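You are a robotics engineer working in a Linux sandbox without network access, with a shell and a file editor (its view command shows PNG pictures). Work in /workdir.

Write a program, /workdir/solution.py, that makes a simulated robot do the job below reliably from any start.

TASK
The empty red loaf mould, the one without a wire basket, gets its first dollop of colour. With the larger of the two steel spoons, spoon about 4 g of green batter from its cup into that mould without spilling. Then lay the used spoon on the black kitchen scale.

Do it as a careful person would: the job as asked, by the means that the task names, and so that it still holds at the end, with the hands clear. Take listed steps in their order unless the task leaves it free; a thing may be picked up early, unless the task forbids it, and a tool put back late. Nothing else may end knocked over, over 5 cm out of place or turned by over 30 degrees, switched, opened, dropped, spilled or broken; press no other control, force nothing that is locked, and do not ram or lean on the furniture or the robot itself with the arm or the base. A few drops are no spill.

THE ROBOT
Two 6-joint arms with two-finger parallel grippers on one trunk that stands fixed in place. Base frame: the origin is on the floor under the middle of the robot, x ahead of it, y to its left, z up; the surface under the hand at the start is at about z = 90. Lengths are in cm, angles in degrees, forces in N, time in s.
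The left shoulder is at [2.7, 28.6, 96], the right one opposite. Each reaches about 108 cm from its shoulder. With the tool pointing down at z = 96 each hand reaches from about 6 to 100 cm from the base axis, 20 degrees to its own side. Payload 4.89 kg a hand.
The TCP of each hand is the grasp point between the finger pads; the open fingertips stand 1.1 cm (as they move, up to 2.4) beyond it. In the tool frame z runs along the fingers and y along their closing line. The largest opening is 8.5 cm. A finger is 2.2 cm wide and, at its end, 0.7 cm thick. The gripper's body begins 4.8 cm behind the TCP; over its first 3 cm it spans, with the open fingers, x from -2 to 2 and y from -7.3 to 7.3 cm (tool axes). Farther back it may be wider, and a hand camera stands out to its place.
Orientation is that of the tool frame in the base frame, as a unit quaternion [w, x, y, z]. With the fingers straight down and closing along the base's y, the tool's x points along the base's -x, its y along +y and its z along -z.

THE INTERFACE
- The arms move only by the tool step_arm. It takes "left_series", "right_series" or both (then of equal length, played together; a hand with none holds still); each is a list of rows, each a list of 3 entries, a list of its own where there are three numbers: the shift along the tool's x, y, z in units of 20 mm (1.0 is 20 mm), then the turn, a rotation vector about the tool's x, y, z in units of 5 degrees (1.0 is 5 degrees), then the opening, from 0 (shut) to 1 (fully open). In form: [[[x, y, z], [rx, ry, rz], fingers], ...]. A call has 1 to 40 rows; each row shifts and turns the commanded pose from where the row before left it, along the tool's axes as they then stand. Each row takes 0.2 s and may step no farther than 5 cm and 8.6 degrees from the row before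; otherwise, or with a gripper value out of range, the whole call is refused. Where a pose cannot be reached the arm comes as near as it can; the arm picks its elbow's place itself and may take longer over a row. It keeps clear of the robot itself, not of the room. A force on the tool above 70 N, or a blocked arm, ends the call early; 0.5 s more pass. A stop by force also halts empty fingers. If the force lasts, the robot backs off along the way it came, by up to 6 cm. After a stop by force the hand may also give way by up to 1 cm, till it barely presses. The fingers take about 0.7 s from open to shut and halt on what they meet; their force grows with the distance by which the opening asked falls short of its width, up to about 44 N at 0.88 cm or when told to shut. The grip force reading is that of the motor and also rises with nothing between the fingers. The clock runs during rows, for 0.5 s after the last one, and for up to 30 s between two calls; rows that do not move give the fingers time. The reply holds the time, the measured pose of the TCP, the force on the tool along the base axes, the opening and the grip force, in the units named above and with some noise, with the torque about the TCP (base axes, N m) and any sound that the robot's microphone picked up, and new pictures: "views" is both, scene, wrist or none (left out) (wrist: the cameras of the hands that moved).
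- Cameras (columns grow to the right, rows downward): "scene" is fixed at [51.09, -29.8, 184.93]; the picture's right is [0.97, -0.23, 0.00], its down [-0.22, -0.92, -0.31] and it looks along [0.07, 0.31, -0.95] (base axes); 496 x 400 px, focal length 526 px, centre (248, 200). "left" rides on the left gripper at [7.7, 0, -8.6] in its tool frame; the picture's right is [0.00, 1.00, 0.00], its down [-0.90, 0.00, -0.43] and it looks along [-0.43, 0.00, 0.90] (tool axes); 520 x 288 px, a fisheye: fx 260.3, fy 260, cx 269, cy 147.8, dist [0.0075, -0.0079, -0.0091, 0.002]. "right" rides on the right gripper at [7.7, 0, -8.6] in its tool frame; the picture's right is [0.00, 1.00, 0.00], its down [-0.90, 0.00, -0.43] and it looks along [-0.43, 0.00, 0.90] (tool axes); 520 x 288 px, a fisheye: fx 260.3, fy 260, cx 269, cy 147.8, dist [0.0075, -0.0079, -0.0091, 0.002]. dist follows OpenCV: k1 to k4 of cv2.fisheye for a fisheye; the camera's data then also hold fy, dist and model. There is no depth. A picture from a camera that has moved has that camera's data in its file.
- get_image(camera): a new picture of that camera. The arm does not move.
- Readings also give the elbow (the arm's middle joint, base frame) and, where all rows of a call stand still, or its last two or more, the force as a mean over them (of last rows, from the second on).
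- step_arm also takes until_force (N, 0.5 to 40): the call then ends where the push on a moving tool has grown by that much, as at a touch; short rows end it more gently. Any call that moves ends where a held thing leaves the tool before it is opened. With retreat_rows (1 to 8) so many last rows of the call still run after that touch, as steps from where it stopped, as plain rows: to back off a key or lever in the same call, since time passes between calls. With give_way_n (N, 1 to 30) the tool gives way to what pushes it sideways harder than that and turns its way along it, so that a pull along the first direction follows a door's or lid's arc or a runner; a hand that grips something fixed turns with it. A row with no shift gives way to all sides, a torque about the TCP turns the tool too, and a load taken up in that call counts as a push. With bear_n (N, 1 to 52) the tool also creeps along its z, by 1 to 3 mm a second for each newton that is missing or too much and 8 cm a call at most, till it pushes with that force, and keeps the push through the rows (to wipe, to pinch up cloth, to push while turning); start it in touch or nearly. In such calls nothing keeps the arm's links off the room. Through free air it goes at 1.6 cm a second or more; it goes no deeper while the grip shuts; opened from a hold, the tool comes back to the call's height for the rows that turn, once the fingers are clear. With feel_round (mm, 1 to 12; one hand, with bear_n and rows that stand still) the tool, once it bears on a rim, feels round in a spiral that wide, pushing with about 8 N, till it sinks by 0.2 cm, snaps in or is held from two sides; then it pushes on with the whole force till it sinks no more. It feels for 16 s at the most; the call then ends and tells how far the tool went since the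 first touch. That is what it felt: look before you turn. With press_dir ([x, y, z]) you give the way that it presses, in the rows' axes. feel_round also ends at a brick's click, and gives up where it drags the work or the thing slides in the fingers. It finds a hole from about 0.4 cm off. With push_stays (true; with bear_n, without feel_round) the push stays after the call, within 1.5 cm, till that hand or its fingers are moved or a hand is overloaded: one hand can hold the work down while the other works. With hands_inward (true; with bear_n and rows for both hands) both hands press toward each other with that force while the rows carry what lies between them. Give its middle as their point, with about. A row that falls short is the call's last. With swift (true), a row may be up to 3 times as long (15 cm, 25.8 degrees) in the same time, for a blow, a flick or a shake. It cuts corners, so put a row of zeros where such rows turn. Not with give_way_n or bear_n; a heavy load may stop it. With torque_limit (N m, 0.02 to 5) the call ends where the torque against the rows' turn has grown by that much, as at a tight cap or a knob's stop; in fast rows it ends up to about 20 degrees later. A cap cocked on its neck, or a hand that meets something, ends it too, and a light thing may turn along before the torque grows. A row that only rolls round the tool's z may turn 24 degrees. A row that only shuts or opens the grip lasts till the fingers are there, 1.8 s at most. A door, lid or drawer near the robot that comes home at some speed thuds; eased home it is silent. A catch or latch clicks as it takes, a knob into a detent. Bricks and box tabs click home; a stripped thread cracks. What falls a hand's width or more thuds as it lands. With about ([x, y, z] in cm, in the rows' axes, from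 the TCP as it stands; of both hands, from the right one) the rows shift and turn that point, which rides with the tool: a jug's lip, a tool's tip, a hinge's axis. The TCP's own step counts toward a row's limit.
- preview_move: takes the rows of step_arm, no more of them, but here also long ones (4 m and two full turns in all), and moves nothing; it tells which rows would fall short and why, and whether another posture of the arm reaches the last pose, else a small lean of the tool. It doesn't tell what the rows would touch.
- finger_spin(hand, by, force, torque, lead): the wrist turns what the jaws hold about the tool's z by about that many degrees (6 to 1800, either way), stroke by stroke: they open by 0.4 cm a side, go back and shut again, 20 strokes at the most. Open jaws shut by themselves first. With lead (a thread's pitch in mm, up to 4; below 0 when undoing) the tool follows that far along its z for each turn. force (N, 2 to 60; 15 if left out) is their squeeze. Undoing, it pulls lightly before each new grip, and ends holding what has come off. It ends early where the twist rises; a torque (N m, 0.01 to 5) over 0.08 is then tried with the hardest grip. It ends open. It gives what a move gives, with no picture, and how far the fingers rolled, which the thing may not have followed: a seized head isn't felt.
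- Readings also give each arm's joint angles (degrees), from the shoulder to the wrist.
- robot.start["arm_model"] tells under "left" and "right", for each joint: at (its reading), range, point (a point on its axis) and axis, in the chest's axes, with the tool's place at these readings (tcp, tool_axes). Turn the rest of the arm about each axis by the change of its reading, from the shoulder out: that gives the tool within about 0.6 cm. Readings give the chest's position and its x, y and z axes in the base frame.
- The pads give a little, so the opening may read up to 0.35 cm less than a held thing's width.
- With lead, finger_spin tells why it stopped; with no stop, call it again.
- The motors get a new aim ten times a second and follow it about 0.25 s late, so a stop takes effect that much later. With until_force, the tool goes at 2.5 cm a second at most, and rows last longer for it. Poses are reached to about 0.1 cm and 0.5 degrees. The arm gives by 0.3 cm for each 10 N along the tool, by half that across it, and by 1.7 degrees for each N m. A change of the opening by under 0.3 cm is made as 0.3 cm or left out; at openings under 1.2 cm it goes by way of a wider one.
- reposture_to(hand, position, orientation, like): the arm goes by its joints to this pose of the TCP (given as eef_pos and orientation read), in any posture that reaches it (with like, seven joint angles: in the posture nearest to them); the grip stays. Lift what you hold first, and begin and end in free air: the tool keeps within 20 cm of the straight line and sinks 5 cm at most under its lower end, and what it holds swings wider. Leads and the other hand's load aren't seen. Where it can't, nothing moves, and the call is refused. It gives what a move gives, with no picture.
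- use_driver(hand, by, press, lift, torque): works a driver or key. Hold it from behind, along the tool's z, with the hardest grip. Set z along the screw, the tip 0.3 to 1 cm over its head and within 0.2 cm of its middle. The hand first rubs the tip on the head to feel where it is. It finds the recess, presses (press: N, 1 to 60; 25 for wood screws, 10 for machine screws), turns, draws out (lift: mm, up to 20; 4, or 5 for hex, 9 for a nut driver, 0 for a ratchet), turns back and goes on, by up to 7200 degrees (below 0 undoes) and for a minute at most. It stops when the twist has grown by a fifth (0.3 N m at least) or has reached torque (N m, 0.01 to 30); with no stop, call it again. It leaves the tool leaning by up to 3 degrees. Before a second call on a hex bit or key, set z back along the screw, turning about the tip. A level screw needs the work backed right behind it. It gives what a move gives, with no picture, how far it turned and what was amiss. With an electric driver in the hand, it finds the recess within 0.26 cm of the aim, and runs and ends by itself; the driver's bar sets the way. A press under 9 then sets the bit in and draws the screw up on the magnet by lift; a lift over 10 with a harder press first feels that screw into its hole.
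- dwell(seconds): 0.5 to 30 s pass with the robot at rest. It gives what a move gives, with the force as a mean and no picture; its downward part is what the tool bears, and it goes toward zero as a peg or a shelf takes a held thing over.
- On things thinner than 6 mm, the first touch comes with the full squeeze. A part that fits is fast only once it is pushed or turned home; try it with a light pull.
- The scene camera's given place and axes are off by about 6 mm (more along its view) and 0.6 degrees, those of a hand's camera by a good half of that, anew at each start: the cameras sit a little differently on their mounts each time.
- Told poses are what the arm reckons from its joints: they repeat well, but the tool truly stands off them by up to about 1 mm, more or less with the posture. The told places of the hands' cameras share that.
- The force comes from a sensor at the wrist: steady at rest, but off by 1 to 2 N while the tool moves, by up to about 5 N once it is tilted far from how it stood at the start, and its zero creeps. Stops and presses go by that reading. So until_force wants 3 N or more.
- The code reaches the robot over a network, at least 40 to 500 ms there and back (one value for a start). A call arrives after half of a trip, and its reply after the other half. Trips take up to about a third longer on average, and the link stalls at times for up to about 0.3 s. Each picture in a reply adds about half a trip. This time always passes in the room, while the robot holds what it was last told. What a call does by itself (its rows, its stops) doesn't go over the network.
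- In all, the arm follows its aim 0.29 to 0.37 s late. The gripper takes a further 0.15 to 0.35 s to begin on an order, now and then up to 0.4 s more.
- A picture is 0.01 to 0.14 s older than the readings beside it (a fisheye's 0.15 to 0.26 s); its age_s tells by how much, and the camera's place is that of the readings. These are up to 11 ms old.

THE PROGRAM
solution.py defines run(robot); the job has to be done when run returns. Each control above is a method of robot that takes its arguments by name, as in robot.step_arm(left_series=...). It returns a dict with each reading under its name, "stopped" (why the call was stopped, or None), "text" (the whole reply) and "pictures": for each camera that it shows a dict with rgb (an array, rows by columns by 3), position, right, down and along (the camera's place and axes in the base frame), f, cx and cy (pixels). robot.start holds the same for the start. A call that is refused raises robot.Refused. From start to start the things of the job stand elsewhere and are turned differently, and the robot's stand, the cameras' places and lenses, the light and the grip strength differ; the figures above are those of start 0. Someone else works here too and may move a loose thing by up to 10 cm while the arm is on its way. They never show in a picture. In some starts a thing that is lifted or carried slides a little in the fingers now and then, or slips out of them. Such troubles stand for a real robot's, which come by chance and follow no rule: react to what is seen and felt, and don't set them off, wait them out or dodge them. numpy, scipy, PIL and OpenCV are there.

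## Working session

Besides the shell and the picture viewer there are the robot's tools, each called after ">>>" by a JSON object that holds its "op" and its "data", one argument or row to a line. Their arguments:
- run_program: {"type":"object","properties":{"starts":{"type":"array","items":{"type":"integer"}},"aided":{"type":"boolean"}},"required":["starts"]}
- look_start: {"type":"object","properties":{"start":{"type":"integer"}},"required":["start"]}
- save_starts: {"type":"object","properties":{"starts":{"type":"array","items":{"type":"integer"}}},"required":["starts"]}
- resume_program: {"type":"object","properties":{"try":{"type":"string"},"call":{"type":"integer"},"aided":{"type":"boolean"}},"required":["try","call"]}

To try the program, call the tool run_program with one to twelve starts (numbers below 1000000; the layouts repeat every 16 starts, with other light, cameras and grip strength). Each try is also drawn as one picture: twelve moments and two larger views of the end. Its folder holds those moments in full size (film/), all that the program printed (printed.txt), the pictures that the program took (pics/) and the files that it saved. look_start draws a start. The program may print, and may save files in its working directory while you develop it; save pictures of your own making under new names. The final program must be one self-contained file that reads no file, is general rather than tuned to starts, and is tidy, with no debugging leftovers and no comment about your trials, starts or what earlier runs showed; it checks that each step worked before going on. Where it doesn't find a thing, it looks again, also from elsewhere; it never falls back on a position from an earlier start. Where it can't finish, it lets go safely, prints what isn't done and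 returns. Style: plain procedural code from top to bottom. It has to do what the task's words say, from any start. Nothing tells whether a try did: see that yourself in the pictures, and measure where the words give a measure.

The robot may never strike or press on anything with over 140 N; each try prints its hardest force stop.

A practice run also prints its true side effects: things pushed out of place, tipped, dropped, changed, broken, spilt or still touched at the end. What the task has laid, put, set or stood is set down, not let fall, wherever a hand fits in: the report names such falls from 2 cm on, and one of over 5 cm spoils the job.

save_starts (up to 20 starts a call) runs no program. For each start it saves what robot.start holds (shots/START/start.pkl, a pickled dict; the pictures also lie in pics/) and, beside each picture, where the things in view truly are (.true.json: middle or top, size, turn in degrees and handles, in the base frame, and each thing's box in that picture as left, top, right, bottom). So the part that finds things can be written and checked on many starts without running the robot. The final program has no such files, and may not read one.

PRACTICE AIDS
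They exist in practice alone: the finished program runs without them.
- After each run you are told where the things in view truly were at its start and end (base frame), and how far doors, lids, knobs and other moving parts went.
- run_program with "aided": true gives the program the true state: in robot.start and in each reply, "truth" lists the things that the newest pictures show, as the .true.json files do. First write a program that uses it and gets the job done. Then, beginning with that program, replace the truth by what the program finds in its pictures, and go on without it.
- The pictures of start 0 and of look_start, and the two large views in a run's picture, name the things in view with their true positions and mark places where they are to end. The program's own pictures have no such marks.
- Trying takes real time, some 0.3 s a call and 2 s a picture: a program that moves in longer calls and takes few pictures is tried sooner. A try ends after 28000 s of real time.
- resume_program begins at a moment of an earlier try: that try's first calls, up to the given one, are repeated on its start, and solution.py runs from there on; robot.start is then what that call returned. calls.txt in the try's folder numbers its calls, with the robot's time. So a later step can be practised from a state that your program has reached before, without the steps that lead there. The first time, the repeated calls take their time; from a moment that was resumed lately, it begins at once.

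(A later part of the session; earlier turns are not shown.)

>>> {"op": "run_program", "data": {
  "starts": [100,101,102,103,104,105,106,107,108,109,110,111]
}}

```text
start 100: the program ran to its end; ended at 182 s after 50 calls; force stops 0; side effects: none; picture: runs/029_start100/film.png
truly, at the start (base frame, cm): spoon middle [80.8, 50.6, 90.9], turned 131.0 degrees; cup of green batter middle [69.4, 7.3, 95.0], turned -161.0 degrees; empty loaf mould middle [87.9, 1.0, 94.7], turned -91.0 degrees; kitchen scale pan top [76.8, -27.0, 91.8], turned -90.0 degrees; kitchen scale tare button middle [66.4, -32.5, 91.9], slid to -0.0 (shut 0.0, open 0.2); kitchen scale middle [75.0, -27.0, 90.9], turned -90.0 degrees
truly, at the end (base frame, cm): spoon middle [76.2, -25.5, 92.7], turned -70.0 degrees; cup of green batter middle [69.4, 7.2, 95.0], turned -161.0 degrees; empty loaf mould middle [87.9, 1.0, 94.7], turned -91.0 degrees; kitchen scale pan top [76.8, -27.0, 91.8], turned -90.0 degrees; kitchen scale middle [75.0, -27.0, 90.9], turned -90.0 degrees; kitchen scale tare button middle [66.4, -32.5, 91.9], slid to -0.0 (shut 0.0, open 0.2); wire basket middle [106.4, 5.2, 95.7], turned -79.0 degrees; rainbow soap loaf middle [106.5, 4.9, 95.2]; loaf mould middle [106.5, 5.0, 95.3], turned -79.0 degrees
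truly, parts that move: kitchen scale tare button slides from 0 (shut) to 2 (open) mm: -0 at the start, -0 to -0 on the way, -0 at the end; key of the stick blender slides from 0 (shut) to 3 (open) mm: -0 at the start, -0 to -0 on the way, -0 at the end; top left drawer unit drawer slides from 0 (shut) to 475 (open) mm: 0 at the start, 0 to 0 on the way, 0 at the end; dial turns from 0 (shut) to 355 (open) degrees: 0 at the start, 0 to 0 on the way, 0 at the end; second left drawer unit drawer slides from 0 (shut) to 475 (open) mm: 0 at the start, 0 to 0 on the way, 0 at the end
The spoon holds about 3.8 g of batter.
The batter is in the mould and the spoon lies on the scale.

start 101: the program ran to its end; ended at 150 s after 44 calls; force stops 0; side effects: none; picture: runs/029_start101/film.png
truly, at the start (base frame, cm): spoon middle [63.6, 46.0, 90.9], turned 42.0 degrees; cup of green batter middle [63.3, 18.0, 95.0], turned -171.0 degrees; empty loaf mould middle [85.0, 5.0, 94.7], turned -90.0 degrees; kitchen scale pan top [76.8, -27.0, 91.8], turned -90.0 degrees; kitchen scale tare button middle [66.4, -32.5, 91.9], slid to -0.0 (shut 0.0, open 0.2); kitchen scale middle [75.0, -27.0, 90.9], turned -90.0 degrees; pink spatula spoon middle [91.2, 30.8, 90.4], turned -47.0 degrees
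truly, at the end (base frame, cm): spoon middle [76.3, -25.9, 92.7], turned -60.0 degrees; cup of green batter middle [63.3, 18.0, 95.0], turned -171.0 degrees; empty loaf mould middle [85.0, 5.0, 94.7], turned -90.0 degrees; kitchen scale pan top [76.8, -27.0, 91.8], turned -90.0 degrees; kitchen scale middle [75.0, -27.0, 90.9], turned -90.0 degrees; kitchen scale tare button middle [66.4, -32.5, 91.9], slid to -0.0 (shut 0.0, open 0.2); wire basket middle [106.4, 5.2, 95.7], turned -79.0 degrees; rainbow soap loaf middle [106.5, 5.0, 95.2]; loaf mould middle [106.5, 5.0, 95.3], turned -79.0 degrees
truly, parts that move: kitchen scale tare button slides from 0 (shut) to 2 (open) mm: -0 at the start, -0 to -0 on the way, -0 at the end; top left drawer unit drawer slides from 0 (shut) to 475 (open) mm: 0 at the start, 0 to 0 on the way, 0 at the end
The spoon holds about 4.4 g of batter.
The batter is in the mould and the spoon lies on the scale.

start 102: the program ran to its end; ended at 149 s after 44 calls; force stops 0; side effects: none; picture: runs/029_start102/film.png
truly, at the start (base frame, cm): spoon middle [74.3, 46.2, 90.9], turned 14.0 degrees; cup of green batter middle [66.8, 12.3, 95.0], turned -42.0 degrees; empty loaf mould middle [81.7, -2.3, 94.7], turned -84.0 degrees; kitchen scale pan top [76.8, -32.0, 91.8], turned -90.0 degrees; kitchen scale tare button middle [66.4, -37.5, 91.9], slid to -0.0 (shut 0.0, open 0.2); kitchen scale middle [75.0, -32.0, 90.9], turned -90.0 degrees
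truly, at the end (base frame, cm): spoon middle [75.9, -31.0, 92.7], turned -50.0 degrees; cup of green batter middle [66.8, 12.3, 95.0], turned -42.0 degrees; empty loaf mould middle [81.7, -2.3, 94.7], turned -84.0 degrees; kitchen scale pan top [76.8, -32.0, 91.8], turned -90.0 degrees; kitchen scale middle [75.0, -32.0, 90.9], turned -90.0 degrees; kitchen scale tare button middle [66.4, -37.5, 91.9], slid to -0.0 (shut 0.0, open 0.2); wire basket middle [106.4, 0.2, 95.7], turned -79.0 degrees; rainbow soap loaf middle [106.5, -0.1, 95.2]; loaf mould middle [106.5, 0.0, 95.3], turned -79.0 degrees; teal spatula spoon middle [98.0, -42.5, 90.4], turned 6.0 degrees
truly, parts that move: kitchen scale tare button slides from 0 (shut) to 2 (open) mm: -0 at the start, -0 to -0 on the way, -0 at the end; top left drawer unit drawer slides from 0 (shut) to 475 (open) mm: 0 at the start, 0 to 0 on the way, 0 at the end; dial turns from 0 (shut) to 355 (open) degrees: 0 at the start, 0 to 0 on the way, 0 at the end; second left drawer unit drawer slides from 0 (shut) to 475 (open) mm: 0 at the start, 0 to 0 on the way, 0 at the end
The spoon holds about 4.1 g of batter.
The batter is in the mould and the spoon lies on the scale.

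start 103: the program ran to its end; ended at 156 s after 44 calls; force stops 0; side effects: none; picture: runs/029_start103/film.png
truly, at the start (base frame, cm): spoon middle [90.7, 48.2, 90.9], turned 31.0 degrees; cup of green batter middle [69.3, -9.2, 95.0], turned 135.0 degrees; empty loaf mould middle [85.0, 5.0, 94.7], turned -90.0 degrees; kitchen scale pan top [76.8, -27.0, 91.8], turned -90.0 degrees; kitchen scale tare button middle [66.4, -32.5, 91.9], slid to -0.0 (shut 0.0, open 0.2); kitchen scale middle [75.0, -27.0, 90.9], turned -90.0 degrees
truly, at the end (base frame, cm): spoon middle [76.0, -25.9, 92.7], turned -49.0 degrees; cup of green batter middle [69.3, -9.2, 95.0], turned 135.0 degrees; empty loaf mould middle [85.0, 5.0, 94.7], turned -90.0 degrees; kitchen scale pan top [76.8, -27.0, 91.8], turned -90.0 degrees; kitchen scale middle [75.0, -27.0, 90.9], turned -90.0 degrees; kitchen scale tare button middle [66.4, -32.5, 91.9], slid to -0.0 (shut 0.0, open 0.2); wire basket middle [106.4, 5.2, 95.7], turned -79.0 degrees; rainbow soap loaf middle [106.5, 5.0, 95.2]; loaf mould middle [106.5, 5.0, 95.3], turned -79.0 degrees; teal spatula spoon middle [98.0, -37.5, 90.4], turned 6.0 degrees
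truly, parts that move: kitchen scale tare button slides from 0 (shut) to 2 (open) mm: -0 at the start, -0 to -0 on the way, -0 at the end; key of the stick blender slides from 0 (shut) to 3 (open) mm: -0 at the start, -0 to -0 on the way, -0 at the end; dial turns from 0 (shut) to 355 (open) degrees: 0 at the start, 0 to 0 on the way, 0 at the end; top left drawer unit drawer slides from 0 (shut) to 475 (open) mm: 0 at the start, 0 to 0 on the way, 0 at the end; second left drawer unit drawer slides from 0 (shut) to 475 (open) mm: 0 at the start, 0 to 0 on the way, 0 at the end; hot plate stir dial turns from 0 (shut) to 180 (open) degrees: 0 at the start, 0 to 0 on the way, 0 at the end
The spoon holds about 3.9 g of batter.
The batter is in the mould and the spoon lies on the scale.

start 104: the program ran to its end; ended at 144 s after 48 calls; force stops 0; side effects: none; picture: runs/029_start104/film.png
truly, at the start (base frame, cm): spoon middle [94.1, 46.2, 90.9], turned 22.0 degrees; cup of green batter middle [65.6, 8.0, 95.0], turned 17.0 degrees; empty loaf mould middle [85.0, 5.0, 94.7], turned -90.0 degrees; kitchen scale pan top [76.8, -27.0, 91.8], turned -90.0 degrees; kitchen scale tare button middle [66.4, -32.5, 91.9], slid to -0.0 (shut 0.0, open 0.2); kitchen scale middle [75.0, -27.0, 90.9], turned -90.0 degrees
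truly, at the end (base frame, cm): spoon middle [76.2, -25.7, 92.7], turned -50.0 degrees; cup of green batter middle [65.6, 8.0, 95.0], turned 17.0 degrees; empty loaf mould middle [85.0, 5.0, 94.7], turned -90.0 degrees; kitchen scale pan top [76.8, -27.0, 91.8], turned -90.0 degrees; kitchen scale middle [75.0, -27.0, 90.9], turned -90.0 degrees; kitchen scale tare button middle [66.4, -32.5, 91.9], slid to -0.0 (shut 0.0, open 0.2); wire basket middle [106.4, 5.2, 95.7], turned -79.0 degrees; rainbow soap loaf middle [106.5, 4.9, 95.2]; loaf mould middle [106.5, 5.0, 95.3], turned -79.0 degrees; teal spatula spoon middle [98.0, -37.5, 90.4], turned 6.0 degrees
truly, parts that move: kitchen scale tare button slides from 0 (shut) to 2 (open) mm: -0 at the start, -0 to -0 on the way, -0 at the end; key of the stick blender slides from 0 (shut) to 3 (open) mm: -0 at the start, -0 to -0 on the way, -0 at the end; dial turns from 0 (shut) to 355 (open) degrees: 0 at the start, 0 to 0 on the way, 0 at the end; hot plate stir dial turns from 0 (shut) to 180 (open) degrees: 0 at the start, 0 to 0 on the way, 0 at the end; castor oil pump slides from 0 (shut) to 22 (open) mm: -0 at the start, -0 to -0 on the way, -0 at the end
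Setback: the spoon is no longer where it was seen
The spoon holds about 3.8 g of batter.
The batter is in the mould and the spoon lies on the scale.

start 105: the program ran to its end; ended at 98 s after 29 calls; force stops 0; side effects: none; picture: runs/029_start105/film.png
truly, at the start (base frame, cm): spoon middle [69.1, 53.1, 90.9], turned -42.0 degrees; cup of green batter middle [60.9, -0.4, 95.0], turned 20.0 degrees; empty loaf mould middle [80.0, 5.0, 94.7], turned -90.0 degrees; kitchen scale pan top [71.8, -27.0, 91.8], turned -90.0 degrees; kitchen scale tare button middle [61.4, -32.5, 91.9], slid to -0.0 (shut 0.0, open 0.2); kitchen scale middle [70.0, -27.0, 90.9], turned -90.0 degrees
truly, at the end (base frame, cm): spoon middle [70.8, -25.8, 92.7], turned -50.0 degrees; cup of green batter middle [60.9, -0.5, 95.0], turned 20.0 degrees; empty loaf mould middle [80.0, 5.0, 94.7], turned -90.0 degrees; kitchen scale pan top [71.8, -27.0, 91.8], turned -90.0 degrees; kitchen scale middle [70.0, -27.0, 90.9], turned -90.0 degrees; kitchen scale tare button middle [61.4, -32.5, 91.9], slid to -0.0 (shut 0.0, open 0.2); wire basket middle [101.4, 5.2, 95.7], turned -79.0 degrees; rainbow soap loaf middle [101.5, 4.9, 95.2]; loaf mould middle [101.5, 5.0, 95.3], turned -79.0 degrees
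truly, parts that move: kitchen scale tare button slides from 0 (shut) to 2 (open) mm: -0 at the start, -0 to -0 on the way, -0 at the end; top left drawer unit drawer slides from 0 (shut) to 475 (open) mm: 0 at the start, 0 to 0 on the way, 0 at the end; dial turns from 0 (shut) to 355 (open) degrees: 0 at the start, 0 to 0 on the way, 0 at the end; second left drawer unit drawer slides from 0 (shut) to 475 (open) mm: 0 at the start, 0 to 0 on the way, 0 at the end
The spoon holds about 3.7 g of batter.
The batter is in the mould and the spoon lies on the scale.

start 106: the program ran to its end; ended at 162 s after 49 calls; force stops 0; side effects: none; picture: runs/029_start106/film.png
truly, at the start (base frame, cm): spoon middle [77.1, 56.3, 90.9], turned -177.0 degrees; cup of green batter middle [56.0, 5.0, 95.0], turned 93.0 degrees; empty loaf mould middle [80.9, 6.6, 94.7], turned 87.0 degrees; kitchen scale pan top [71.8, -22.0, 91.8], turned -90.0 degrees; kitchen scale tare button middle [61.4, -27.5, 91.9], slid to -0.0 (shut 0.0, open 0.2); kitchen scale middle [70.0, -22.0, 90.9], turned -90.0 degrees; pink spatula spoon middle [86.2, 35.8, 90.4], turned -47.0 degrees
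truly, at the end (base frame, cm): spoon middle [71.1, -20.6, 92.7], turned -51.0 degrees; cup of green batter middle [56.0, 5.0, 95.0], turned 93.0 degrees; empty loaf mould middle [80.9, 6.6, 94.7], turned 87.0 degrees; kitchen scale pan top [71.8, -22.0, 91.8], turned -90.0 degrees; kitchen scale middle [70.0, -22.0, 90.9], turned -90.0 degrees; kitchen scale tare button middle [61.4, -27.5, 91.9], slid to -0.0 (shut 0.0, open 0.2); lid middle [60.0, -90.5, 110.6], turned -110.0 degrees; wire basket middle [101.4, 10.2, 95.7], turned -79.0 degrees; rainbow soap loaf middle [101.5, 10.0, 95.2]; loaf mould middle [101.5, 10.0, 95.3], turned -79.0 degrees
truly, parts that move: kitchen scale tare button slides from 0 (shut) to 2 (open) mm: -0 at the start, -0 to -0 on the way, -0 at the end; top left drawer unit drawer slides from 0 (shut) to 475 (open) mm: 0 at the start, 0 to 0 on the way, 0 at the end; dial turns from 0 (shut) to 355 (open) degrees: 0 at the start, 0 to 0 on the way, 0 at the end; second left drawer unit drawer slides from 0 (shut) to 475 (open) mm: 0 at the start, 0 to 0 on the way, 0 at the end
Setback: the spoon is no longer where it was seen
The spoon holds about 4.3 g of batter.
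The batter is in the mould and the spoon lies on the scale.

start 107: the program ran to its end; ended at 186 s after 58 calls; force stops 0; side effects: none; picture: runs/029_start107/film.png
truly, at the start (base frame, cm): spoon middle [59.3, 22.3, 90.9], turned 88.0 degrees; cup of green batter middle [69.6, 15.5, 95.0], turned 94.0 degrees; empty loaf mould middle [82.5, 2.4, 94.7], turned 95.0 degrees; kitchen scale pan top [76.8, -27.0, 91.8], turned -90.0 degrees; kitchen scale tare button middle [66.4, -32.5, 91.9], slid to -0.0 (shut 0.0, open 0.2); kitchen scale middle [75.0, -27.0, 90.9], turned -90.0 degrees
truly, at the end (base frame, cm): spoon middle [76.2, -25.5, 92.7], turned -50.0 degrees; cup of green batter middle [69.6, 15.5, 95.0], turned 94.0 degrees; empty loaf mould middle [82.5, 2.4, 94.7], turned 95.0 degrees; kitchen scale pan top [76.8, -27.0, 91.8], turned -90.0 degrees; kitchen scale middle [75.0, -27.0, 90.9], turned -90.0 degrees; kitchen scale tare button middle [66.4, -32.5, 91.9], slid to -0.0 (shut 0.0, open 0.2); wire basket middle [106.4, 5.2, 95.7], turned -79.0 degrees; rainbow soap loaf middle [106.5, 4.9, 95.2]; loaf mould middle [106.5, 5.0, 95.3], turned -79.0 degrees
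truly, parts that move: kitchen scale tare button slides from 0 (shut) to 2 (open) mm: -0 at the start, -0 to -0 on the way, -0 at the end; left bench cupboard door turns from 0 (shut) to 108 (open) degrees: 0 at the start, 0 to 0 on the way, 0 at the end
Setback: the spoon has slipped out of the fingers
The spoon holds about 3.7 g of batter.
The batter is in the mould and the spoon lies on the scale.

start 108: the program ran to its end; ended at 209 s after 71 calls; force stops 0; side effects: none; picture: runs/029_start108/film.png
truly, at the start (base frame, cm): spoon middle [72.2, 35.8, 90.9], turned 55.0 degrees; cup of green batter middle [61.0, 12.2, 95.0], turned -17.0 degrees; empty loaf mould middle [82.0, 1.7, 94.7], turned 91.0 degrees; kitchen scale pan top [76.8, -27.0, 91.8], turned -90.0 degrees; pink spatula spoon middle [91.2, 30.8, 90.4], turned -47.0 degrees; kitchen scale tare button middle [66.4, -32.5, 91.9], slid to -0.0 (shut 0.0, open 0.2)
truly, at the end (base frame, cm): spoon middle [76.3, -26.2, 92.7], turned -50.0 degrees; cup of green batter middle [61.0, 12.2, 95.0], turned -17.0 degrees; empty loaf mould middle [82.0, 1.7, 94.7], turned 91.0 degrees; kitchen scale pan top [76.8, -27.0, 91.8], turned -90.0 degrees; kitchen scale middle [75.0, -27.0, 90.9], turned -90.0 degrees; kitchen scale tare button middle [66.4, -32.5, 91.9], slid to -0.0 (shut 0.0, open 0.2); wire basket middle [106.4, 5.2, 95.7], turned -79.0 degrees; rainbow soap loaf middle [106.5, 4.9, 95.2]; loaf mould middle [106.5, 5.0, 95.3], turned -79.0 degrees
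truly, parts that move: kitchen scale tare button slides from 0 (shut) to 2 (open) mm: -0 at the start, -0 to -0 on the way, -0 at the end; top left drawer unit drawer slides from 0 (shut) to 475 (open) mm: 0 at the start, 0 to 0 on the way, 0 at the end
Setback: the spoon has slipped out of the fingers
Setback: the spoon has slipped out of the fingers
The spoon holds about 4.4 g of batter.
The batter is in the mould and the spoon lies on the scale.

start 109: the program ran to its end; ended at 103 s after 31 calls; force stops 0; side effects: none; picture: runs/029_start109/film.png
truly, at the start (base frame, cm): spoon middle [72.0, 46.1, 90.9], turned -38.0 degrees; cup of green batter middle [66.1, 12.1, 95.0], turned -167.0 degrees; empty loaf mould middle [90.0, 10.0, 94.7], turned -90.0 degrees; kitchen scale pan top [81.8, -22.0, 91.8], turned -90.0 degrees; kitchen scale tare button middle [71.4, -27.5, 91.9], slid to -0.0 (shut 0.0, open 0.2)
truly, at the end (base frame, cm): spoon middle [81.1, -20.5, 92.7], turned -59.0 degrees; cup of green batter middle [66.1, 12.1, 95.0], turned -167.0 degrees; empty loaf mould middle [90.0, 10.0, 94.7], turned -90.0 degrees; kitchen scale pan top [81.8, -22.0, 91.8], turned -90.0 degrees; kitchen scale middle [80.0, -22.0, 90.9], turned -90.0 degrees; kitchen scale tare button middle [71.4, -27.5, 91.9], slid to -0.0 (shut 0.0, open 0.2)
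truly, parts that move: kitchen scale tare button slides from 0 (shut) to 2 (open) mm: -0 at the start, -0 to -0 on the way, -0 at the end; top left drawer unit drawer slides from 0 (shut) to 475 (open) mm: 0 at the start, 0 to 0 on the way, 0 at the end
The spoon holds about 3.9 g of batter.
The batter is in the mould and the spoon lies on the scale.

start 110: the program ran to its end; ended at 486 s after 177 calls; force stops 0; side effects: dessert spoon was dropped, not set down; spoon was let fall 12 cm into its place; picture: runs/029_start110/film.png
truly, at the start (base frame, cm): spoon middle [62.6, 52.8, 90.9], turned 127.0 degrees; cup of green batter middle [61.7, -7.0, 95.0], turned -110.0 degrees; empty loaf mould middle [88.5, 1.7, 94.7], turned -92.0 degrees; kitchen scale pan top [76.8, -27.0, 91.8], turned -90.0 degrees; kitchen scale tare button middle [66.4, -32.5, 91.9], slid to -0.0 (shut 0.0, open 0.2); kitchen scale middle [75.0, -27.0, 90.9], turned -90.0 degrees
truly, at the end (base frame, cm): spoon middle [69.9, 3.8, 91.0], turned -130.0 degrees; cup of green batter middle [61.7, -7.0, 95.0], turned -110.0 degrees; empty loaf mould middle [88.5, 1.7, 94.7], turned -92.0 degrees; kitchen scale pan top [76.8, -27.0, 91.8], turned -90.0 degrees; wire basket middle [106.4, 5.2, 95.7], turned -79.0 degrees; rainbow soap loaf middle [106.5, 5.0, 95.2]; loaf mould middle [106.5, 5.0, 95.3], turned -79.0 degrees; pink spatula spoon middle [91.2, 30.8, 90.4], turned -47.0 degrees; kitchen scale middle [75.0, -27.0, 90.9], turned -90.0 degrees; kitchen scale tare button middle [66.4, -32.5, 91.9], slid to -0.0 (shut 0.0, open 0.2)
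truly, parts that move: kitchen scale tare button slides from 0 (shut) to 2 (open) mm: -0 at the start, -0 to -0 on the way, -0 at the end; top left drawer unit drawer slides from 0 (shut) to 475 (open) mm: 0 at the start, 0 to 0 on the way, 0 at the end; emulsifying disc turns from 0 (shut) to 360 (open) degrees: 0 at the start, 0 to 0 on the way, 0 at the end; dial turns from 0 (shut) to 355 (open) degrees: 0 at the start, 0 to 0 on the way, 0 at the end; second left drawer unit drawer slides from 0 (shut) to 475 (open) mm: 0 at the start, 0 to 0 on the way, 0 at the end
Setback: the spoon is no longer where it was seen
Setback: the spoon has slipped out of the fingers
Setback: the spoon has slipped out of the fingers
Setback: the spoon has slipped out of the fingers
Setback: the spoon has slipped out of the fingers
Setback: the spoon has slipped out of the fingers
Setback: the spoon has slipped out of the fingers
Setback: the spoon has slipped out of the fingers
Setback: the spoon has slipped out of the fingers
Setback: the spoon has slipped out of the fingers
Giving up: the large spoon was not found
Not done: spooning the batter into the mould.
Not done: laying the spoon on the scale.

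start 111: the program ran to its end; ended at 173 s after 46 calls; force stops 0; side effects: none; picture: runs/029_start111/film.png
truly, at the start (base frame, cm): spoon middle [65.5, 34.7, 90.9], turned 40.0 degrees; cup of green batter middle [65.3, -4.5, 95.0], turned 3.0 degrees; empty loaf mould middle [84.8, -2.6, 94.7], turned 103.0 degrees; kitchen scale pan top [76.8, -32.0, 91.8], turned -90.0 degrees; kitchen scale tare button middle [66.4, -37.5, 91.9], slid to -0.0 (shut 0.0, open 0.2)
truly, at the end (base frame, cm): spoon middle [75.7, -30.8, 92.7], turned -50.0 degrees; cup of green batter middle [65.3, -4.6, 95.0], turned 3.0 degrees; empty loaf mould middle [84.8, -2.6, 94.7], turned 103.0 degrees; kitchen scale pan top [76.8, -32.0, 91.8], turned -90.0 degrees; kitchen scale middle [75.0, -32.0, 90.9], turned -90.0 degrees; kitchen scale tare button middle [66.4, -37.5, 91.9], slid to -0.0 (shut 0.0, open 0.2); wire basket middle [106.4, 0.2, 95.7], turned -79.0 degrees; rainbow soap loaf middle [106.5, -0.1, 95.2]; loaf mould middle [106.5, 0.0, 95.3], turned -79.0 degrees
truly, parts that move: kitchen scale tare button slides from 0 (shut) to 2 (open) mm: -0 at the start, -0 to -0 on the way, -0 at the end; top left drawer unit drawer slides from 0 (shut) to 475 (open) mm: 0 at the start, 0 to 0 on the way, 0 at the end
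The spoon holds about 3.7 g of batter.
The batter is in the mould and the spoon lies on the scale.
```

```bash
cd /workdir; cat runs/029_start110/calls.txt | awk '{printf "%s:%s:%s ", $1,$2,substr($4,1,4)}'; echo; ls runs/029_start110/pics | grep left.png | tr '\n' ' '
```

```text
1:3.5:step 2:3.6:get_ 3:12.1:step 4:13.0:get_ 5:18.0:step 6:18.7:get_ 7:22.0:step 8:22.5:get_ 9:29.6:step 10:31.2:get_ 11:38.6:step 12:40.4:step 13:42.2:step 14:44.1:step 15:51.7:step 16:54.7:step 17:55.9:get_ 18:63.3:step 19:65.1:step 20:69.2:step 21:70.1:step 22:72.3:step 23:73.6:step 24:80.6:step 25:84.3:step 26:85.5:dwel 27:87.4:step 28:89.3:step 29:92.3:step 30:95.6:step 31:97.3:step 32:101.4:step 33:102.3:step 34:104.5:step 35:106.0:step 36:107.2:dwel 37:109.1:step 38:111.1:step 39:113.4:step 40:116.7:step 41:118.4:step 42:122.4:step 43:123.3:step 44:125.5:step 45:126.8:step 46:128.0:step 47:131.9:step 48:133.1:dwel 49:135.0:step 50:136.0:step 51:140.3:step 52:141.2:get_ 53:147.2:step 54:149.3:get_ 55:154.1:step 56:155.9:step 57:160.0:step 58:161.0:step 59:162.9:step 60:164.3:step 61:165.5:step 62:166.6:dwel 63:168.8:step 64:170.3:step 65:173.3:step 66:175.0:get_ 67:179.8:step 68:181.6:step 69:185.5:step 70:186.4:step 71:188.5:step 72:189.9:step 73:191.0:dwel 74:193.1:step 75:195.1:step 76:199.8:step 77:201.5:get_ 78:206.3:step 79:208.0:step 80:212.1:step 81:213.1:step 82:215.0:step 83:216.3:step 84:217.4:dwel 85:219.3:step 86:221.3:step 87:226.0:step 88:227.6:get_ 89:232.4:step 90:234.1:step 91:238.4:step 92:239.4:step 93:241.5:step 94:242.9:step 95:245.0:step 96:247.0:step 97:251.8:step 98:253.7:get_ 99:258.4:step 100:260.2:step 101:264.3:step 102:265.2:step 103:267.4:step 104:268.7:step 105:270.4:step 106:271.5:dwel 107:273.4:step 108:275.1:step 109:277.9:step 110:279.6:get_ 111:283.8:step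 112:285.5:step 113:289.6:step 114:290.5:step 115:292.5:step 116:294.0:step 117:295.1:dwel 118:297.2:step 119:299.2:step 120:303.9:step 121:305.6:get_ 122:309.8:step 123:311.5:step 124:315.5:step 125:316.4:step 126:318.5:step 127:319.9:step 128:323.4:step 129:327.3:step 130:328.4:dwel 131:330.4:step 132:332.3:step 133:335.1:step 134:338.3:step 135:340.1:step 136:344.1:step 137:345.1:step 138:347.2:step 139:348.6:step 140:349.7:step 141:354.4:step 142:362.1:step 143:364.3:step 144:372.0:step 145:374.1:step 146:382.0:step 147:383.1:dwel 148:385.3:step 149:386.2:step 150:390.2:step 151:391.6:get_ 152:399.2:step 153:402.6:step 154:406.0:step 155:409.2:step 156:414.8:step 157:421.1:step 158:425.5:step 159:428.1:step 160:431.9:step 161:433.4:get_ 162:438.1:step 163:440.3:step 164:443.5:step 165:446.2:step 166:449.7:step 167:453.0:step 168:460.6:step 169:464.3:step 170:466.9:step 171:471.5:step 172:475.6:step 173:480.0:step 174:482.9:step 175:483.8:step 176:485.3:step 177:486.3:step 
000_left.png 003_left.png 006_left.png 009_left.png 011_left.png 016_left.png 020_left.png 022_left.png 026_left.png 039_left.png 042_left.png 052_left.png 055_left.png 061_left.png 062_left.png 067_left.png 070_left.png 073_left.png 084_left.png 087_left.png 096_left.png 100_left.png 109_left.png 113_left.png 121_left.png 124_left.png 134_left.png 137_left.png 146_left.png 149_left.png 160_left.png 162_left.png 168_left.png 169_left.png 170_left.png 171_left.png 173_left.png 174_left.png 175_left.png 180_left.png 182_left.png 183_left.png 184_left.png 185_left.png 186_left.png 188_left.png 189_left.png 190_left.png 191_left.png 193_left.png 194_left.png 195_left.png 196_left.png 197_left.png 198_left.png 199_left.png 201_left.png 202_left.png 203_left.png 204_left.png 205_left.png 
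```

View /workdir/runs/029_start110/film.png

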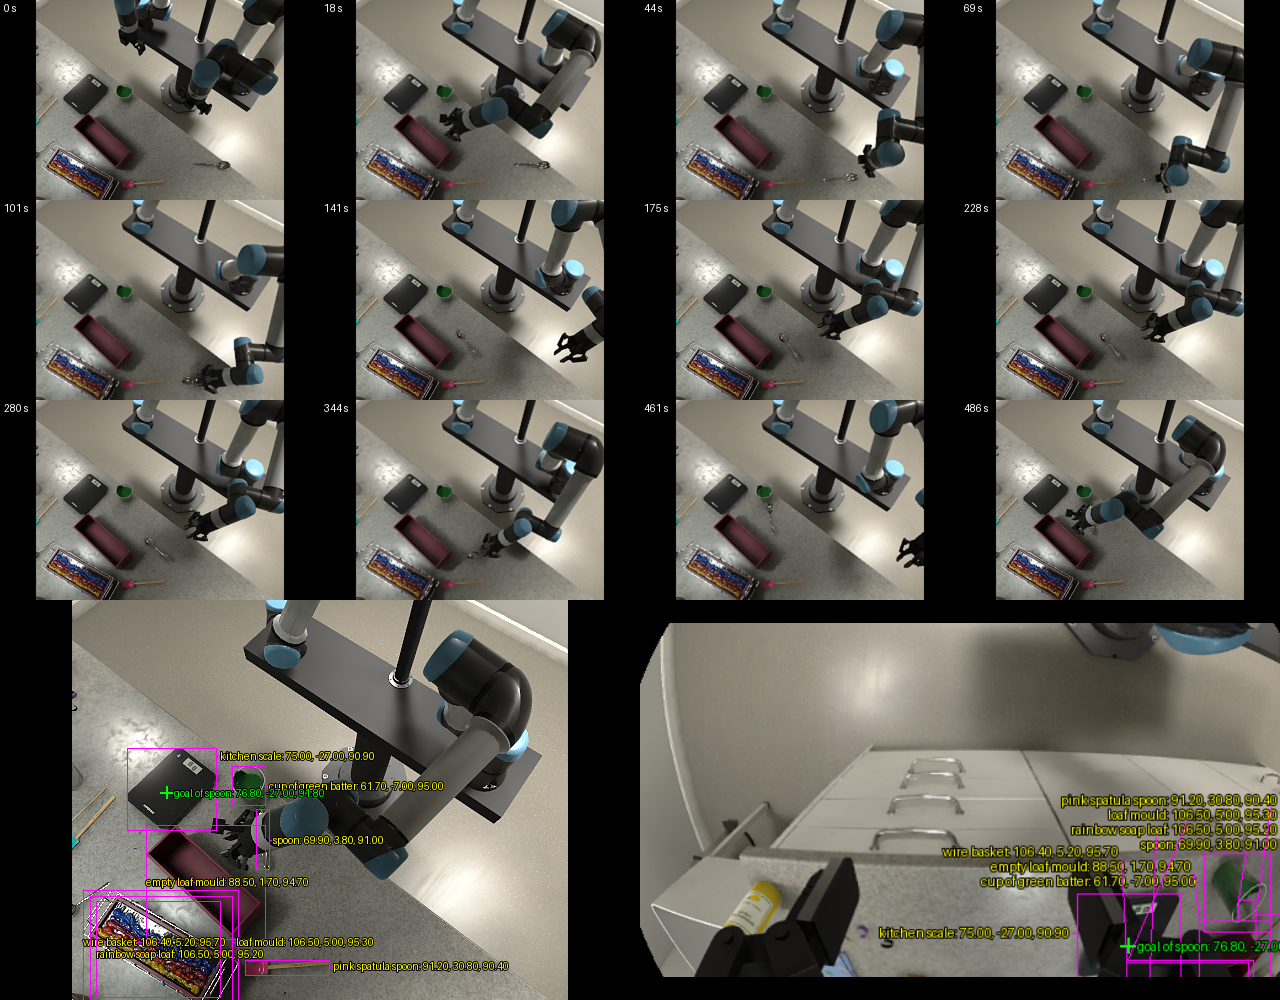

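```bash
cd /workdir; ls; wc -l solution.py; ls runs | tail -15; ls runs/029_start110 runs/029_start110/film
```

```text
dev
old
pics
runs
shots
solution.py
start0
v
847 solution.py
028_start23
028_start25
028_start3
029_start100
029_start101
029_start102
029_start103
029_start104
029_start105
029_start106
029_start107
029_start108
029_start109
029_start110
029_start111
runs/029_start110:
calls.txt
film
film.png
pics
printed.txt
solution.py

runs/029_start110/film:
00_0s.png
01_18s.png
02_44s.png
03_69s.png
04_101s.png
05_141s.png
06_175s.png
07_228s.png
08_280s.png
09_344s.png
10_461s.png
11_486s.png
```

```bash
cd /workdir; cat dev/p1_see.py
```

```text
"""Spoons about 4 g of green batter into the empty loaf mould, then lays the spoon on the kitchen scale.

The left hand does the work. Lengths are in cm and angles in degrees. A pose is a 4 x 4 matrix; a place is
(x, y, yaw) on the counter. `rig` holds the robot, its newest reading and what is known about the things.
"""
from itertools import islice, product

import cv2
import numpy as np
from scipy import fft
from scipy.spatial.transform import Rotation

WANTED_GRAMS = 4.0
COUNTER = 90.0
WORK_AREA = np.array([75.0, 15.0]), (30, 60)  # its middle and half its size
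SWEEPS = [[(70, 45), (70, 15), (72, -18)], [(68, 65), (88, 55), (88, 25), (88, -8)]]
NOT_YET_SEEN = (-1000, 0, 0)
RIGHT_HAND_REST = np.array([36.0, -58.0, 120.0])
LIFT = 13.0  # a height that clears cup and mould
AJAR = 0.35  # the opening for going round the spoon's handle
ON_EDGES = 0.42  # the fingers stand farther apart than this on the handle's edges, and nearer on its faces
NECK = 2.1  # where the spoon is gripped, from its middle: near its centre of weight, and too narrow to creep
SMALLEST_SLIPS = np.array([0.8, 0.4, 0.8, 2, 8.5, 11.5])  # x, y, z, yaw, dip and roll that the camera can tell from none
BOWL = np.array([6.45, 0.0, 1.6])  # the middle of the bowl's rim, in the spoon's axes

# The hand in the tool's axes: its camera, balls (x, y, z, radius) that enclose it, and the hulls of a finger.
CAMERA_AT = np.array([7.7, 0.0, -8.6])
FINGER_BALLS = np.array([[0, 1.9, 1.3, 1.3], [0, 3.3, -2.2, 1.9], [0, 4.8, -5.0, 1.4], [0, 5.6, -7.1, 1.4]])
HAND_BALLS = np.vstack([FINGER_BALLS, FINGER_BALLS * [1, -1, 1, 1],
                        [0, 0, -10, 4.3], [7.7, 0, -9.5, 3.5], [0, 0, -17, 4.5], [0, 0, -24, 6]])
FINGER_HULLS = [np.array([[x, y, z] for x in (-1.1, 1.1) for y, z in ((1.5, 2.3), (2.3, 2.3), (2.8, 1), (2.9, -3), (1.5, -3))]),
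                np.array([[x, y, z] for x in (-2.0, 1.6) for y, z in ((1.4, -2), (4.3, -1.9), (6.5, -7), (0, -7), (0, -4.8))])]


class Setback(Exception):
    """A step went wrong in a way that another look and another go can mend."""


class OutOfReach(Setback):
    """The arm cannot take up a pose."""


class Unfinished(Exception):
    """The job cannot be finished."""


# ---------------------------------------------------------------- geometry

def frame(position=(0, 0, 0), yaw=0.0, pitch=0.0, roll=0.0):
    """A pose, or a stack of them; positive pitch dips the x axis."""
    angles = np.stack(np.broadcast_arrays(yaw, pitch, roll), -1)
    pose = np.zeros(np.broadcast_shapes(np.shape(position)[:-1], angles.shape[:-1]) + (4, 4))
    pose[..., :3, :3] = Rotation.from_euler("ZYX", angles, degrees=True).as_matrix()
    pose[..., :3, 3], pose[..., 3, 3] = position, 1
    return pose


def standing(place, floor=COUNTER):
    """The pose of a thing that stands at a place, or a stack of them."""
    place = np.asarray(place, float)
    return frame(place * [1, 1, 0] + [0, 0, floor], place[..., 2])


def carried(pose, points):
    """Points given in a pose's own axes, in the base frame."""
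    return points @ pose[..., :3, :3].swapaxes(-1, -2) + pose[..., None, :3, 3]


def outline(corners, spacing):
    """Evenly spaced points along a polyline, and a second set a little farther along it."""
    corners = np.asarray(corners, float)
    steps = np.diff(corners, axis=0)
    ends = np.r_[0, np.cumsum(np.linalg.norm(steps, axis=1))]
    at = np.arange(spacing / 2, ends[-1], spacing)
    piece = np.searchsorted(ends, at) - 1
    tangents = steps[piece] / np.diff(ends)[piece, None]
    points = corners[piece] + tangents * (at - ends[piece])[:, None]
    return np.stack([points, points + 0.1 * tangents])


def both_sides(corners, spacing):
    half = outline(corners, spacing)
    return np.concatenate([half, half * [1, -1, 1]], axis=1)


def half_oval(length, width, z, x=0.0, taper=0.0):
    angle = np.linspace(0, np.pi, 25)
    return np.column_stack([x + length / 2 * np.cos(angle), width / 2 * np.sin(angle) * (1 - taper * np.cos(angle)), np.full(25, z)])


def box_edges(length, width, z, corner):
    a, b = length / 2, width / 2
    ends = [outline([[x, corner - b, z], [x, b - corner, z]], 0.4) for x in (-a, a)]
    return [both_sides([[corner - a, b, z], [a - corner, b, z]], 0.6), np.concatenate(ends, axis=1)]


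def patch(length, width, z, counts=(13, 5)):
    xs, ys = np.meshgrid(np.linspace(-0.5, 0.5, counts[0]) * length, np.linspace(-0.5, 0.5, counts[1]) * width)
    return np.column_stack([xs.ravel(), ys.ravel(), np.full(xs.size, z)])


# ---------------------------------------------------------------- what the things look like
# Each has its edges, in parts that must all match, and areas that must show a certain kind of surface.

SPOON_BOWL = both_sides(half_oval(5.9, 3.8, 1.6, x=6.47, taper=0.14)[:-2], 0.25)
SPOON_HANDLE = both_sides([[-9.4, 0, 0.3], [-9.3, 0.35, 0.3], [-8.9, 0.56, 0.25], [-6.5, 0.57, 0.2], [-5, 0.52, 0.4],
                           [-3, 0.44, 0.75], [0, 0.3, 1.35], [2, 0.24, 1.7], [3, 0.27, 1.65]], 0.3)
SPOON_INSIDE = both_sides(half_oval(4.8, 2.9, 1.5, x=6.47), 0.3)[0]
SPOON_HALO = both_sides([[-11, 0, 0], [-10.5, 1.8, 0], [2, 1.8, 0], [4.5, 3.4, 0], [9, 3.2, 0], [11.2, 1.2, 0], [11.2, 0, 0]], 0.6)[0]

SPOON = dict(name="large spoon", top=1.2, yaws=range(0, 360, 4), least=0.22, edges=[SPOON_BOWL, SPOON_HANDLE],
             areas=[("steel", patch(17, 0.4, 1.2)), ("glinting", SPOON_INSIDE), ("counter", SPOON_HALO),
                    ("counter", SPOON_HALO[np.abs(SPOON_HALO[:, 0]) > 9.5])])
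CUP = dict(name="cup of green batter", top=10.0, yaws=[0], least=0.3, edges=[both_sides(half_oval(8.64, 8.64, 10.0), 0.3)],
           areas=[("batter", patch(5, 5, 7.5))])
MOULD = dict(name="empty mould", top=9.5, yaws=range(0, 180, 2), least=0.45, edges=box_edges(30.8, 10.4, 9.5, 0.2),
             areas=[("red", patch(28, 8, 9.5))])
SCALE = dict(name="kitchen scale", top=1.8, yaws=range(0, 180, 2), least=0.3, edges=box_edges(22, 17, 1.6, 2.0),
             areas=[("black", patch(19, 14, 1.8))])
SPOON_ON_PAN = dict(SPOON, least=0.25, areas=[SPOON["areas"][0], ("black", SPOON_HALO[np.abs(SPOON_HALO[:, 0]) < 7])])

OPEN_PADS = np.concatenate([both_sides([[1.1, 4.97, 1], [1.1, 4.26, 1], [-1.1, 4.26, 1], [-1.1, 4.26, -2.6]], 0.15),
                            both_sides([[1.1, 4.44, 1], [1.1, 4.44, -2.6], [1.1, 4.97, -2.6], [1.1, 4.97, 1]], 0.15)], axis=1)


# ---------------------------------------------------------------- seeing

def ramp(value, zero, one):
    return np.clip((value - zero) / (one - zero), 0, 1)


def project(view, points):
    x, y, z = np.moveaxis((points - view["position"]) @ view["axes"], -1, 0)
    if "dist" in view:
        radius = np.hypot(x, y) + 1e-9
        angle = np.arctan2(radius, z)
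        gain = angle * np.polyval([*view["dist"][::-1], 1], angle ** 2) / radius
    else:
        gain = 1 / np.maximum(z, 1e-3)
    return view["cx"] + view["f"] * gain * x, view["cy"] + view.get("fy", view["f"]) * gain * y


def sample(image, u, v):
    flat = [np.asarray(c, np.float32).reshape(-1, np.shape(c)[-1]) for c in (u, v)]
    return cv2.remap(np.asarray(image, np.float32), *flat, cv2.INTER_LINEAR).reshape(np.shape(u) + image.shape[2:])


def edge_field(rgb, valid, faintest=3):
    """Per pixel the cosine and sine of twice the edge's direction, fading where the contrast is only grain."""
    smooth = cv2.GaussianBlur(np.sqrt(rgb + 4), (0, 0), 0.8)
    gx, gy = cv2.Sobel(smooth, cv2.CV_32F, 1, 0), cv2.Sobel(smooth, cv2.CV_32F, 0, 1)
    xx, yy, xy = (gx * gx).sum(-1), (gy * gy).sum(-1), (gx * gy).sum(-1)
    grain = faintest * np.median((xx + yy)[valid]) if valid.any() else 1.0
    return (np.dstack([yy - xx, -2 * xy]) * (valid / (xx + yy + grain + 1e-3))[..., None]).astype(np.float32)


def make_view(picture, hidden=None):
    """A picture with its colours balanced on the grey counter, its edges, and maps of the kinds of surface."""
    rgb = picture["rgb"].astype(np.float32)
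    v, u = np.indices(rgb.shape[:2])
    valid = (np.minimum(u, u[:, ::-1]) > 1) & (np.minimum(v, v[::-1]) > 1)
    if "dist" in picture:
        valid &= np.hypot(u - picture["cx"], v - picture["cy"]) < 272
    if hidden is not None:
        valid &= ~hidden
    greys = rgb[valid & (rgb.min(-1) > 0.65 * rgb.max(-1)) & (rgb.min(-1) > 45) & (rgb.max(-1) < 240)]
    if len(greys) > 500:
        rgb = rgb * np.float32(128 / np.median(greys, axis=0))
    field = edge_field(rgb, valid)
    r, g, b = np.moveaxis(rgb, -1, 0)
    green = ramp((g - np.maximum(r, b)) / (g + 12), 0.12, 0.27)
    red = ramp((r - g) / (r + 6), 0.15, 0.3) * (b > 0.8 * g - 3)
    grey = ramp(np.ptp(rgb, axis=-1) / (rgb.max(-1) + 20), 0.33, 0.2)
    black = ramp(rgb.max(-1), 96, 64) * (1 - red)
    plain = ramp(cv2.GaussianBlur(np.linalg.norm(field, axis=-1), (0, 0), 1.5), 0.7, 0.45)
    steel = np.maximum(grey, green)
    glinting = steel * ramp(cv2.GaussianBlur(np.linalg.norm(edge_field(rgb, valid, 30), axis=-1), (0, 0), 1.5), 0.08, 0.3)
    batter = cv2.dilate(green, np.ones((15, 15))) * np.maximum(green, ramp(g, 130, 170))
    kinds = dict(green=green, batter=batter, red=red, black=black, steel=steel, glinting=glinting, counter=plain * grey * ramp(g, 30, 50))
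    return dict(picture, axes=np.column_stack([picture["right"], picture["down"], picture["along"]]), rgb=rgb, field=field,
                valid=valid.astype(np.float32), kinds={name: np.float32(kind * valid) for name, kind in kinds.items()})


def edge_match(view, edges, poses):
    """For each pose and each point of `edges`, how well the picture has an edge along it, and whether it is in sight."""
    (u, v), (u2, v2) = (project(view, carried(poses, points)) for points in edges)
    angle = 2 * np.arctan2(v2 - v, u2 - u)
    field = sample(view["field"], u, v)
    return field[..., 0] * np.cos(angle) + field[..., 1] * np.sin(angle), sample(view["valid"], u, v)


def edge_score(view, edges, poses):
    """The mean match of the edges in sight."""
    match, seen = edge_match(view, edges, poses)
    return match.mean(-1) / np.maximum(seen.mean(-1), 0.3)


def outline_score(view, parts, poses):
    """High only where every quarter of every part matches; what is out of sight counts as middling."""
    quarters = []
    for part in parts:
        match, seen = edge_match(view, part, poses)
        quarters += [piece.mean(-1) for piece in np.array_split(match + 0.3 * (1 - seen), 4, axis=-1)]
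    return np.exp(np.log(np.maximum(quarters, 0.04)).mean(0))


def area_share(view, kind, points, poses):
    u, v = project(view, carried(poses, points))
    return sample(view["kinds"][kind], u, v).mean(-1) / np.maximum(sample(view["valid"], u, v).mean(-1), 0.3)


def climb(score, start, spread, count=250):
    """The best-scoring parameters near `start` and their score, by ever narrower random search."""
    random = np.random.default_rng(0)
    best, spread = np.array(start, float), np.array(spread, float)
    for _ in range(7):
        tries = np.vstack([best, best + spread * random.normal(size=(count, len(best)))])
        scores = score(tries)
        order = np.argsort(-scores)
        best, spread = tries[order[0]], 0.35 * spread + 0.5 * tries[order[:count // 15]].std(0)
    return best, scores[order[0]]


def refine(view, thing, guess, floor=COUNTER):
    """The place near `guess` where a thing matches the view best, and how well."""
    def score(places):
        poses = standing(places, floor)
        shares = [area_share(view, kind, points, poses) for kind, points in thing["areas"]]
        return outline_score(view, thing["edges"], poses) * np.prod(shares, axis=0)

    return climb(score, guess, [0.35, 0.35, 1.5 * (len(thing["yaws"]) > 1)])


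def find(view, thing, centre, reach, floor=COUNTER):
    """The three best matches of a thing within `reach` (x, y) of `centre`, as (place, score), best first."""
    cell, size = 0.25, max(np.abs(part[0, :, :2]).max() for part in thing["edges"]) + 3
    xs, ys = (c + np.arange(-r - size, r + size, cell) for c, r in zip(centre, reach))
    grid = np.dstack([*np.meshgrid(xs, ys), np.full((len(ys), len(xs)), floor + thing["top"])])
    u, v = project(view, grid)
    valid = cv2.erode(sample(view["valid"], u, v), np.ones((5, 5))) > 0.99
    shape = [fft.next_fast_len(n) for n in valid.shape]
    edges = fft.fft2(edge_field(sample(view["rgb"], u, v), valid).view(np.complex64)[..., 0], shape)
    kinds = {kind: fft.fft2(np.where(valid, sample(view["kinds"][kind], u, v), 0.5), shape) for kind, _ in thing["areas"]}

    def correlate(spectrum, points, weights):
        stencil = np.zeros(shape, np.complex64)
        np.add.at(stencil, tuple(np.round(points[:, 1::-1].T / cell).astype(int)), weights / len(points))
        return np.maximum(fft.ifft2(spectrum * np.conj(fft.fft2(stencil))).real[:len(ys), :len(xs)], 0.01)

    best, best_yaw = np.zeros(valid.shape), np.zeros(valid.shape)
    for yaw in thing["yaws"]:
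        turn = frame(yaw=yaw)
        parts = [correlate(edges, p, ((q - p) @ [10, 10j, 0]) ** 2) for p, q in (carried(turn, part) for part in thing["edges"])]
        shares = [correlate(kinds[kind], carried(turn, points), 1.0) for kind, points in thing["areas"]]
        score = np.prod(parts, axis=0) ** (1 / len(parts)) * np.prod(shares, axis=0)
        best, best_yaw = np.maximum(best, score), np.where(score > best, yaw, best_yaw)
    best[(np.abs(grid[..., :2] - centre[:2]) > reach).any(-1)] = 0
    found = []
    for _ in range(3):
        peak = np.unravel_index(best.argmax(), best.shape)
        found.append(refine(view, thing, [*grid[peak][:2], best_yaw[peak]], floor))
        best[np.linalg.norm(grid - grid[peak], axis=-1) < 3] = 0
    return sorted(found, key=lambda match: -match[1])
```

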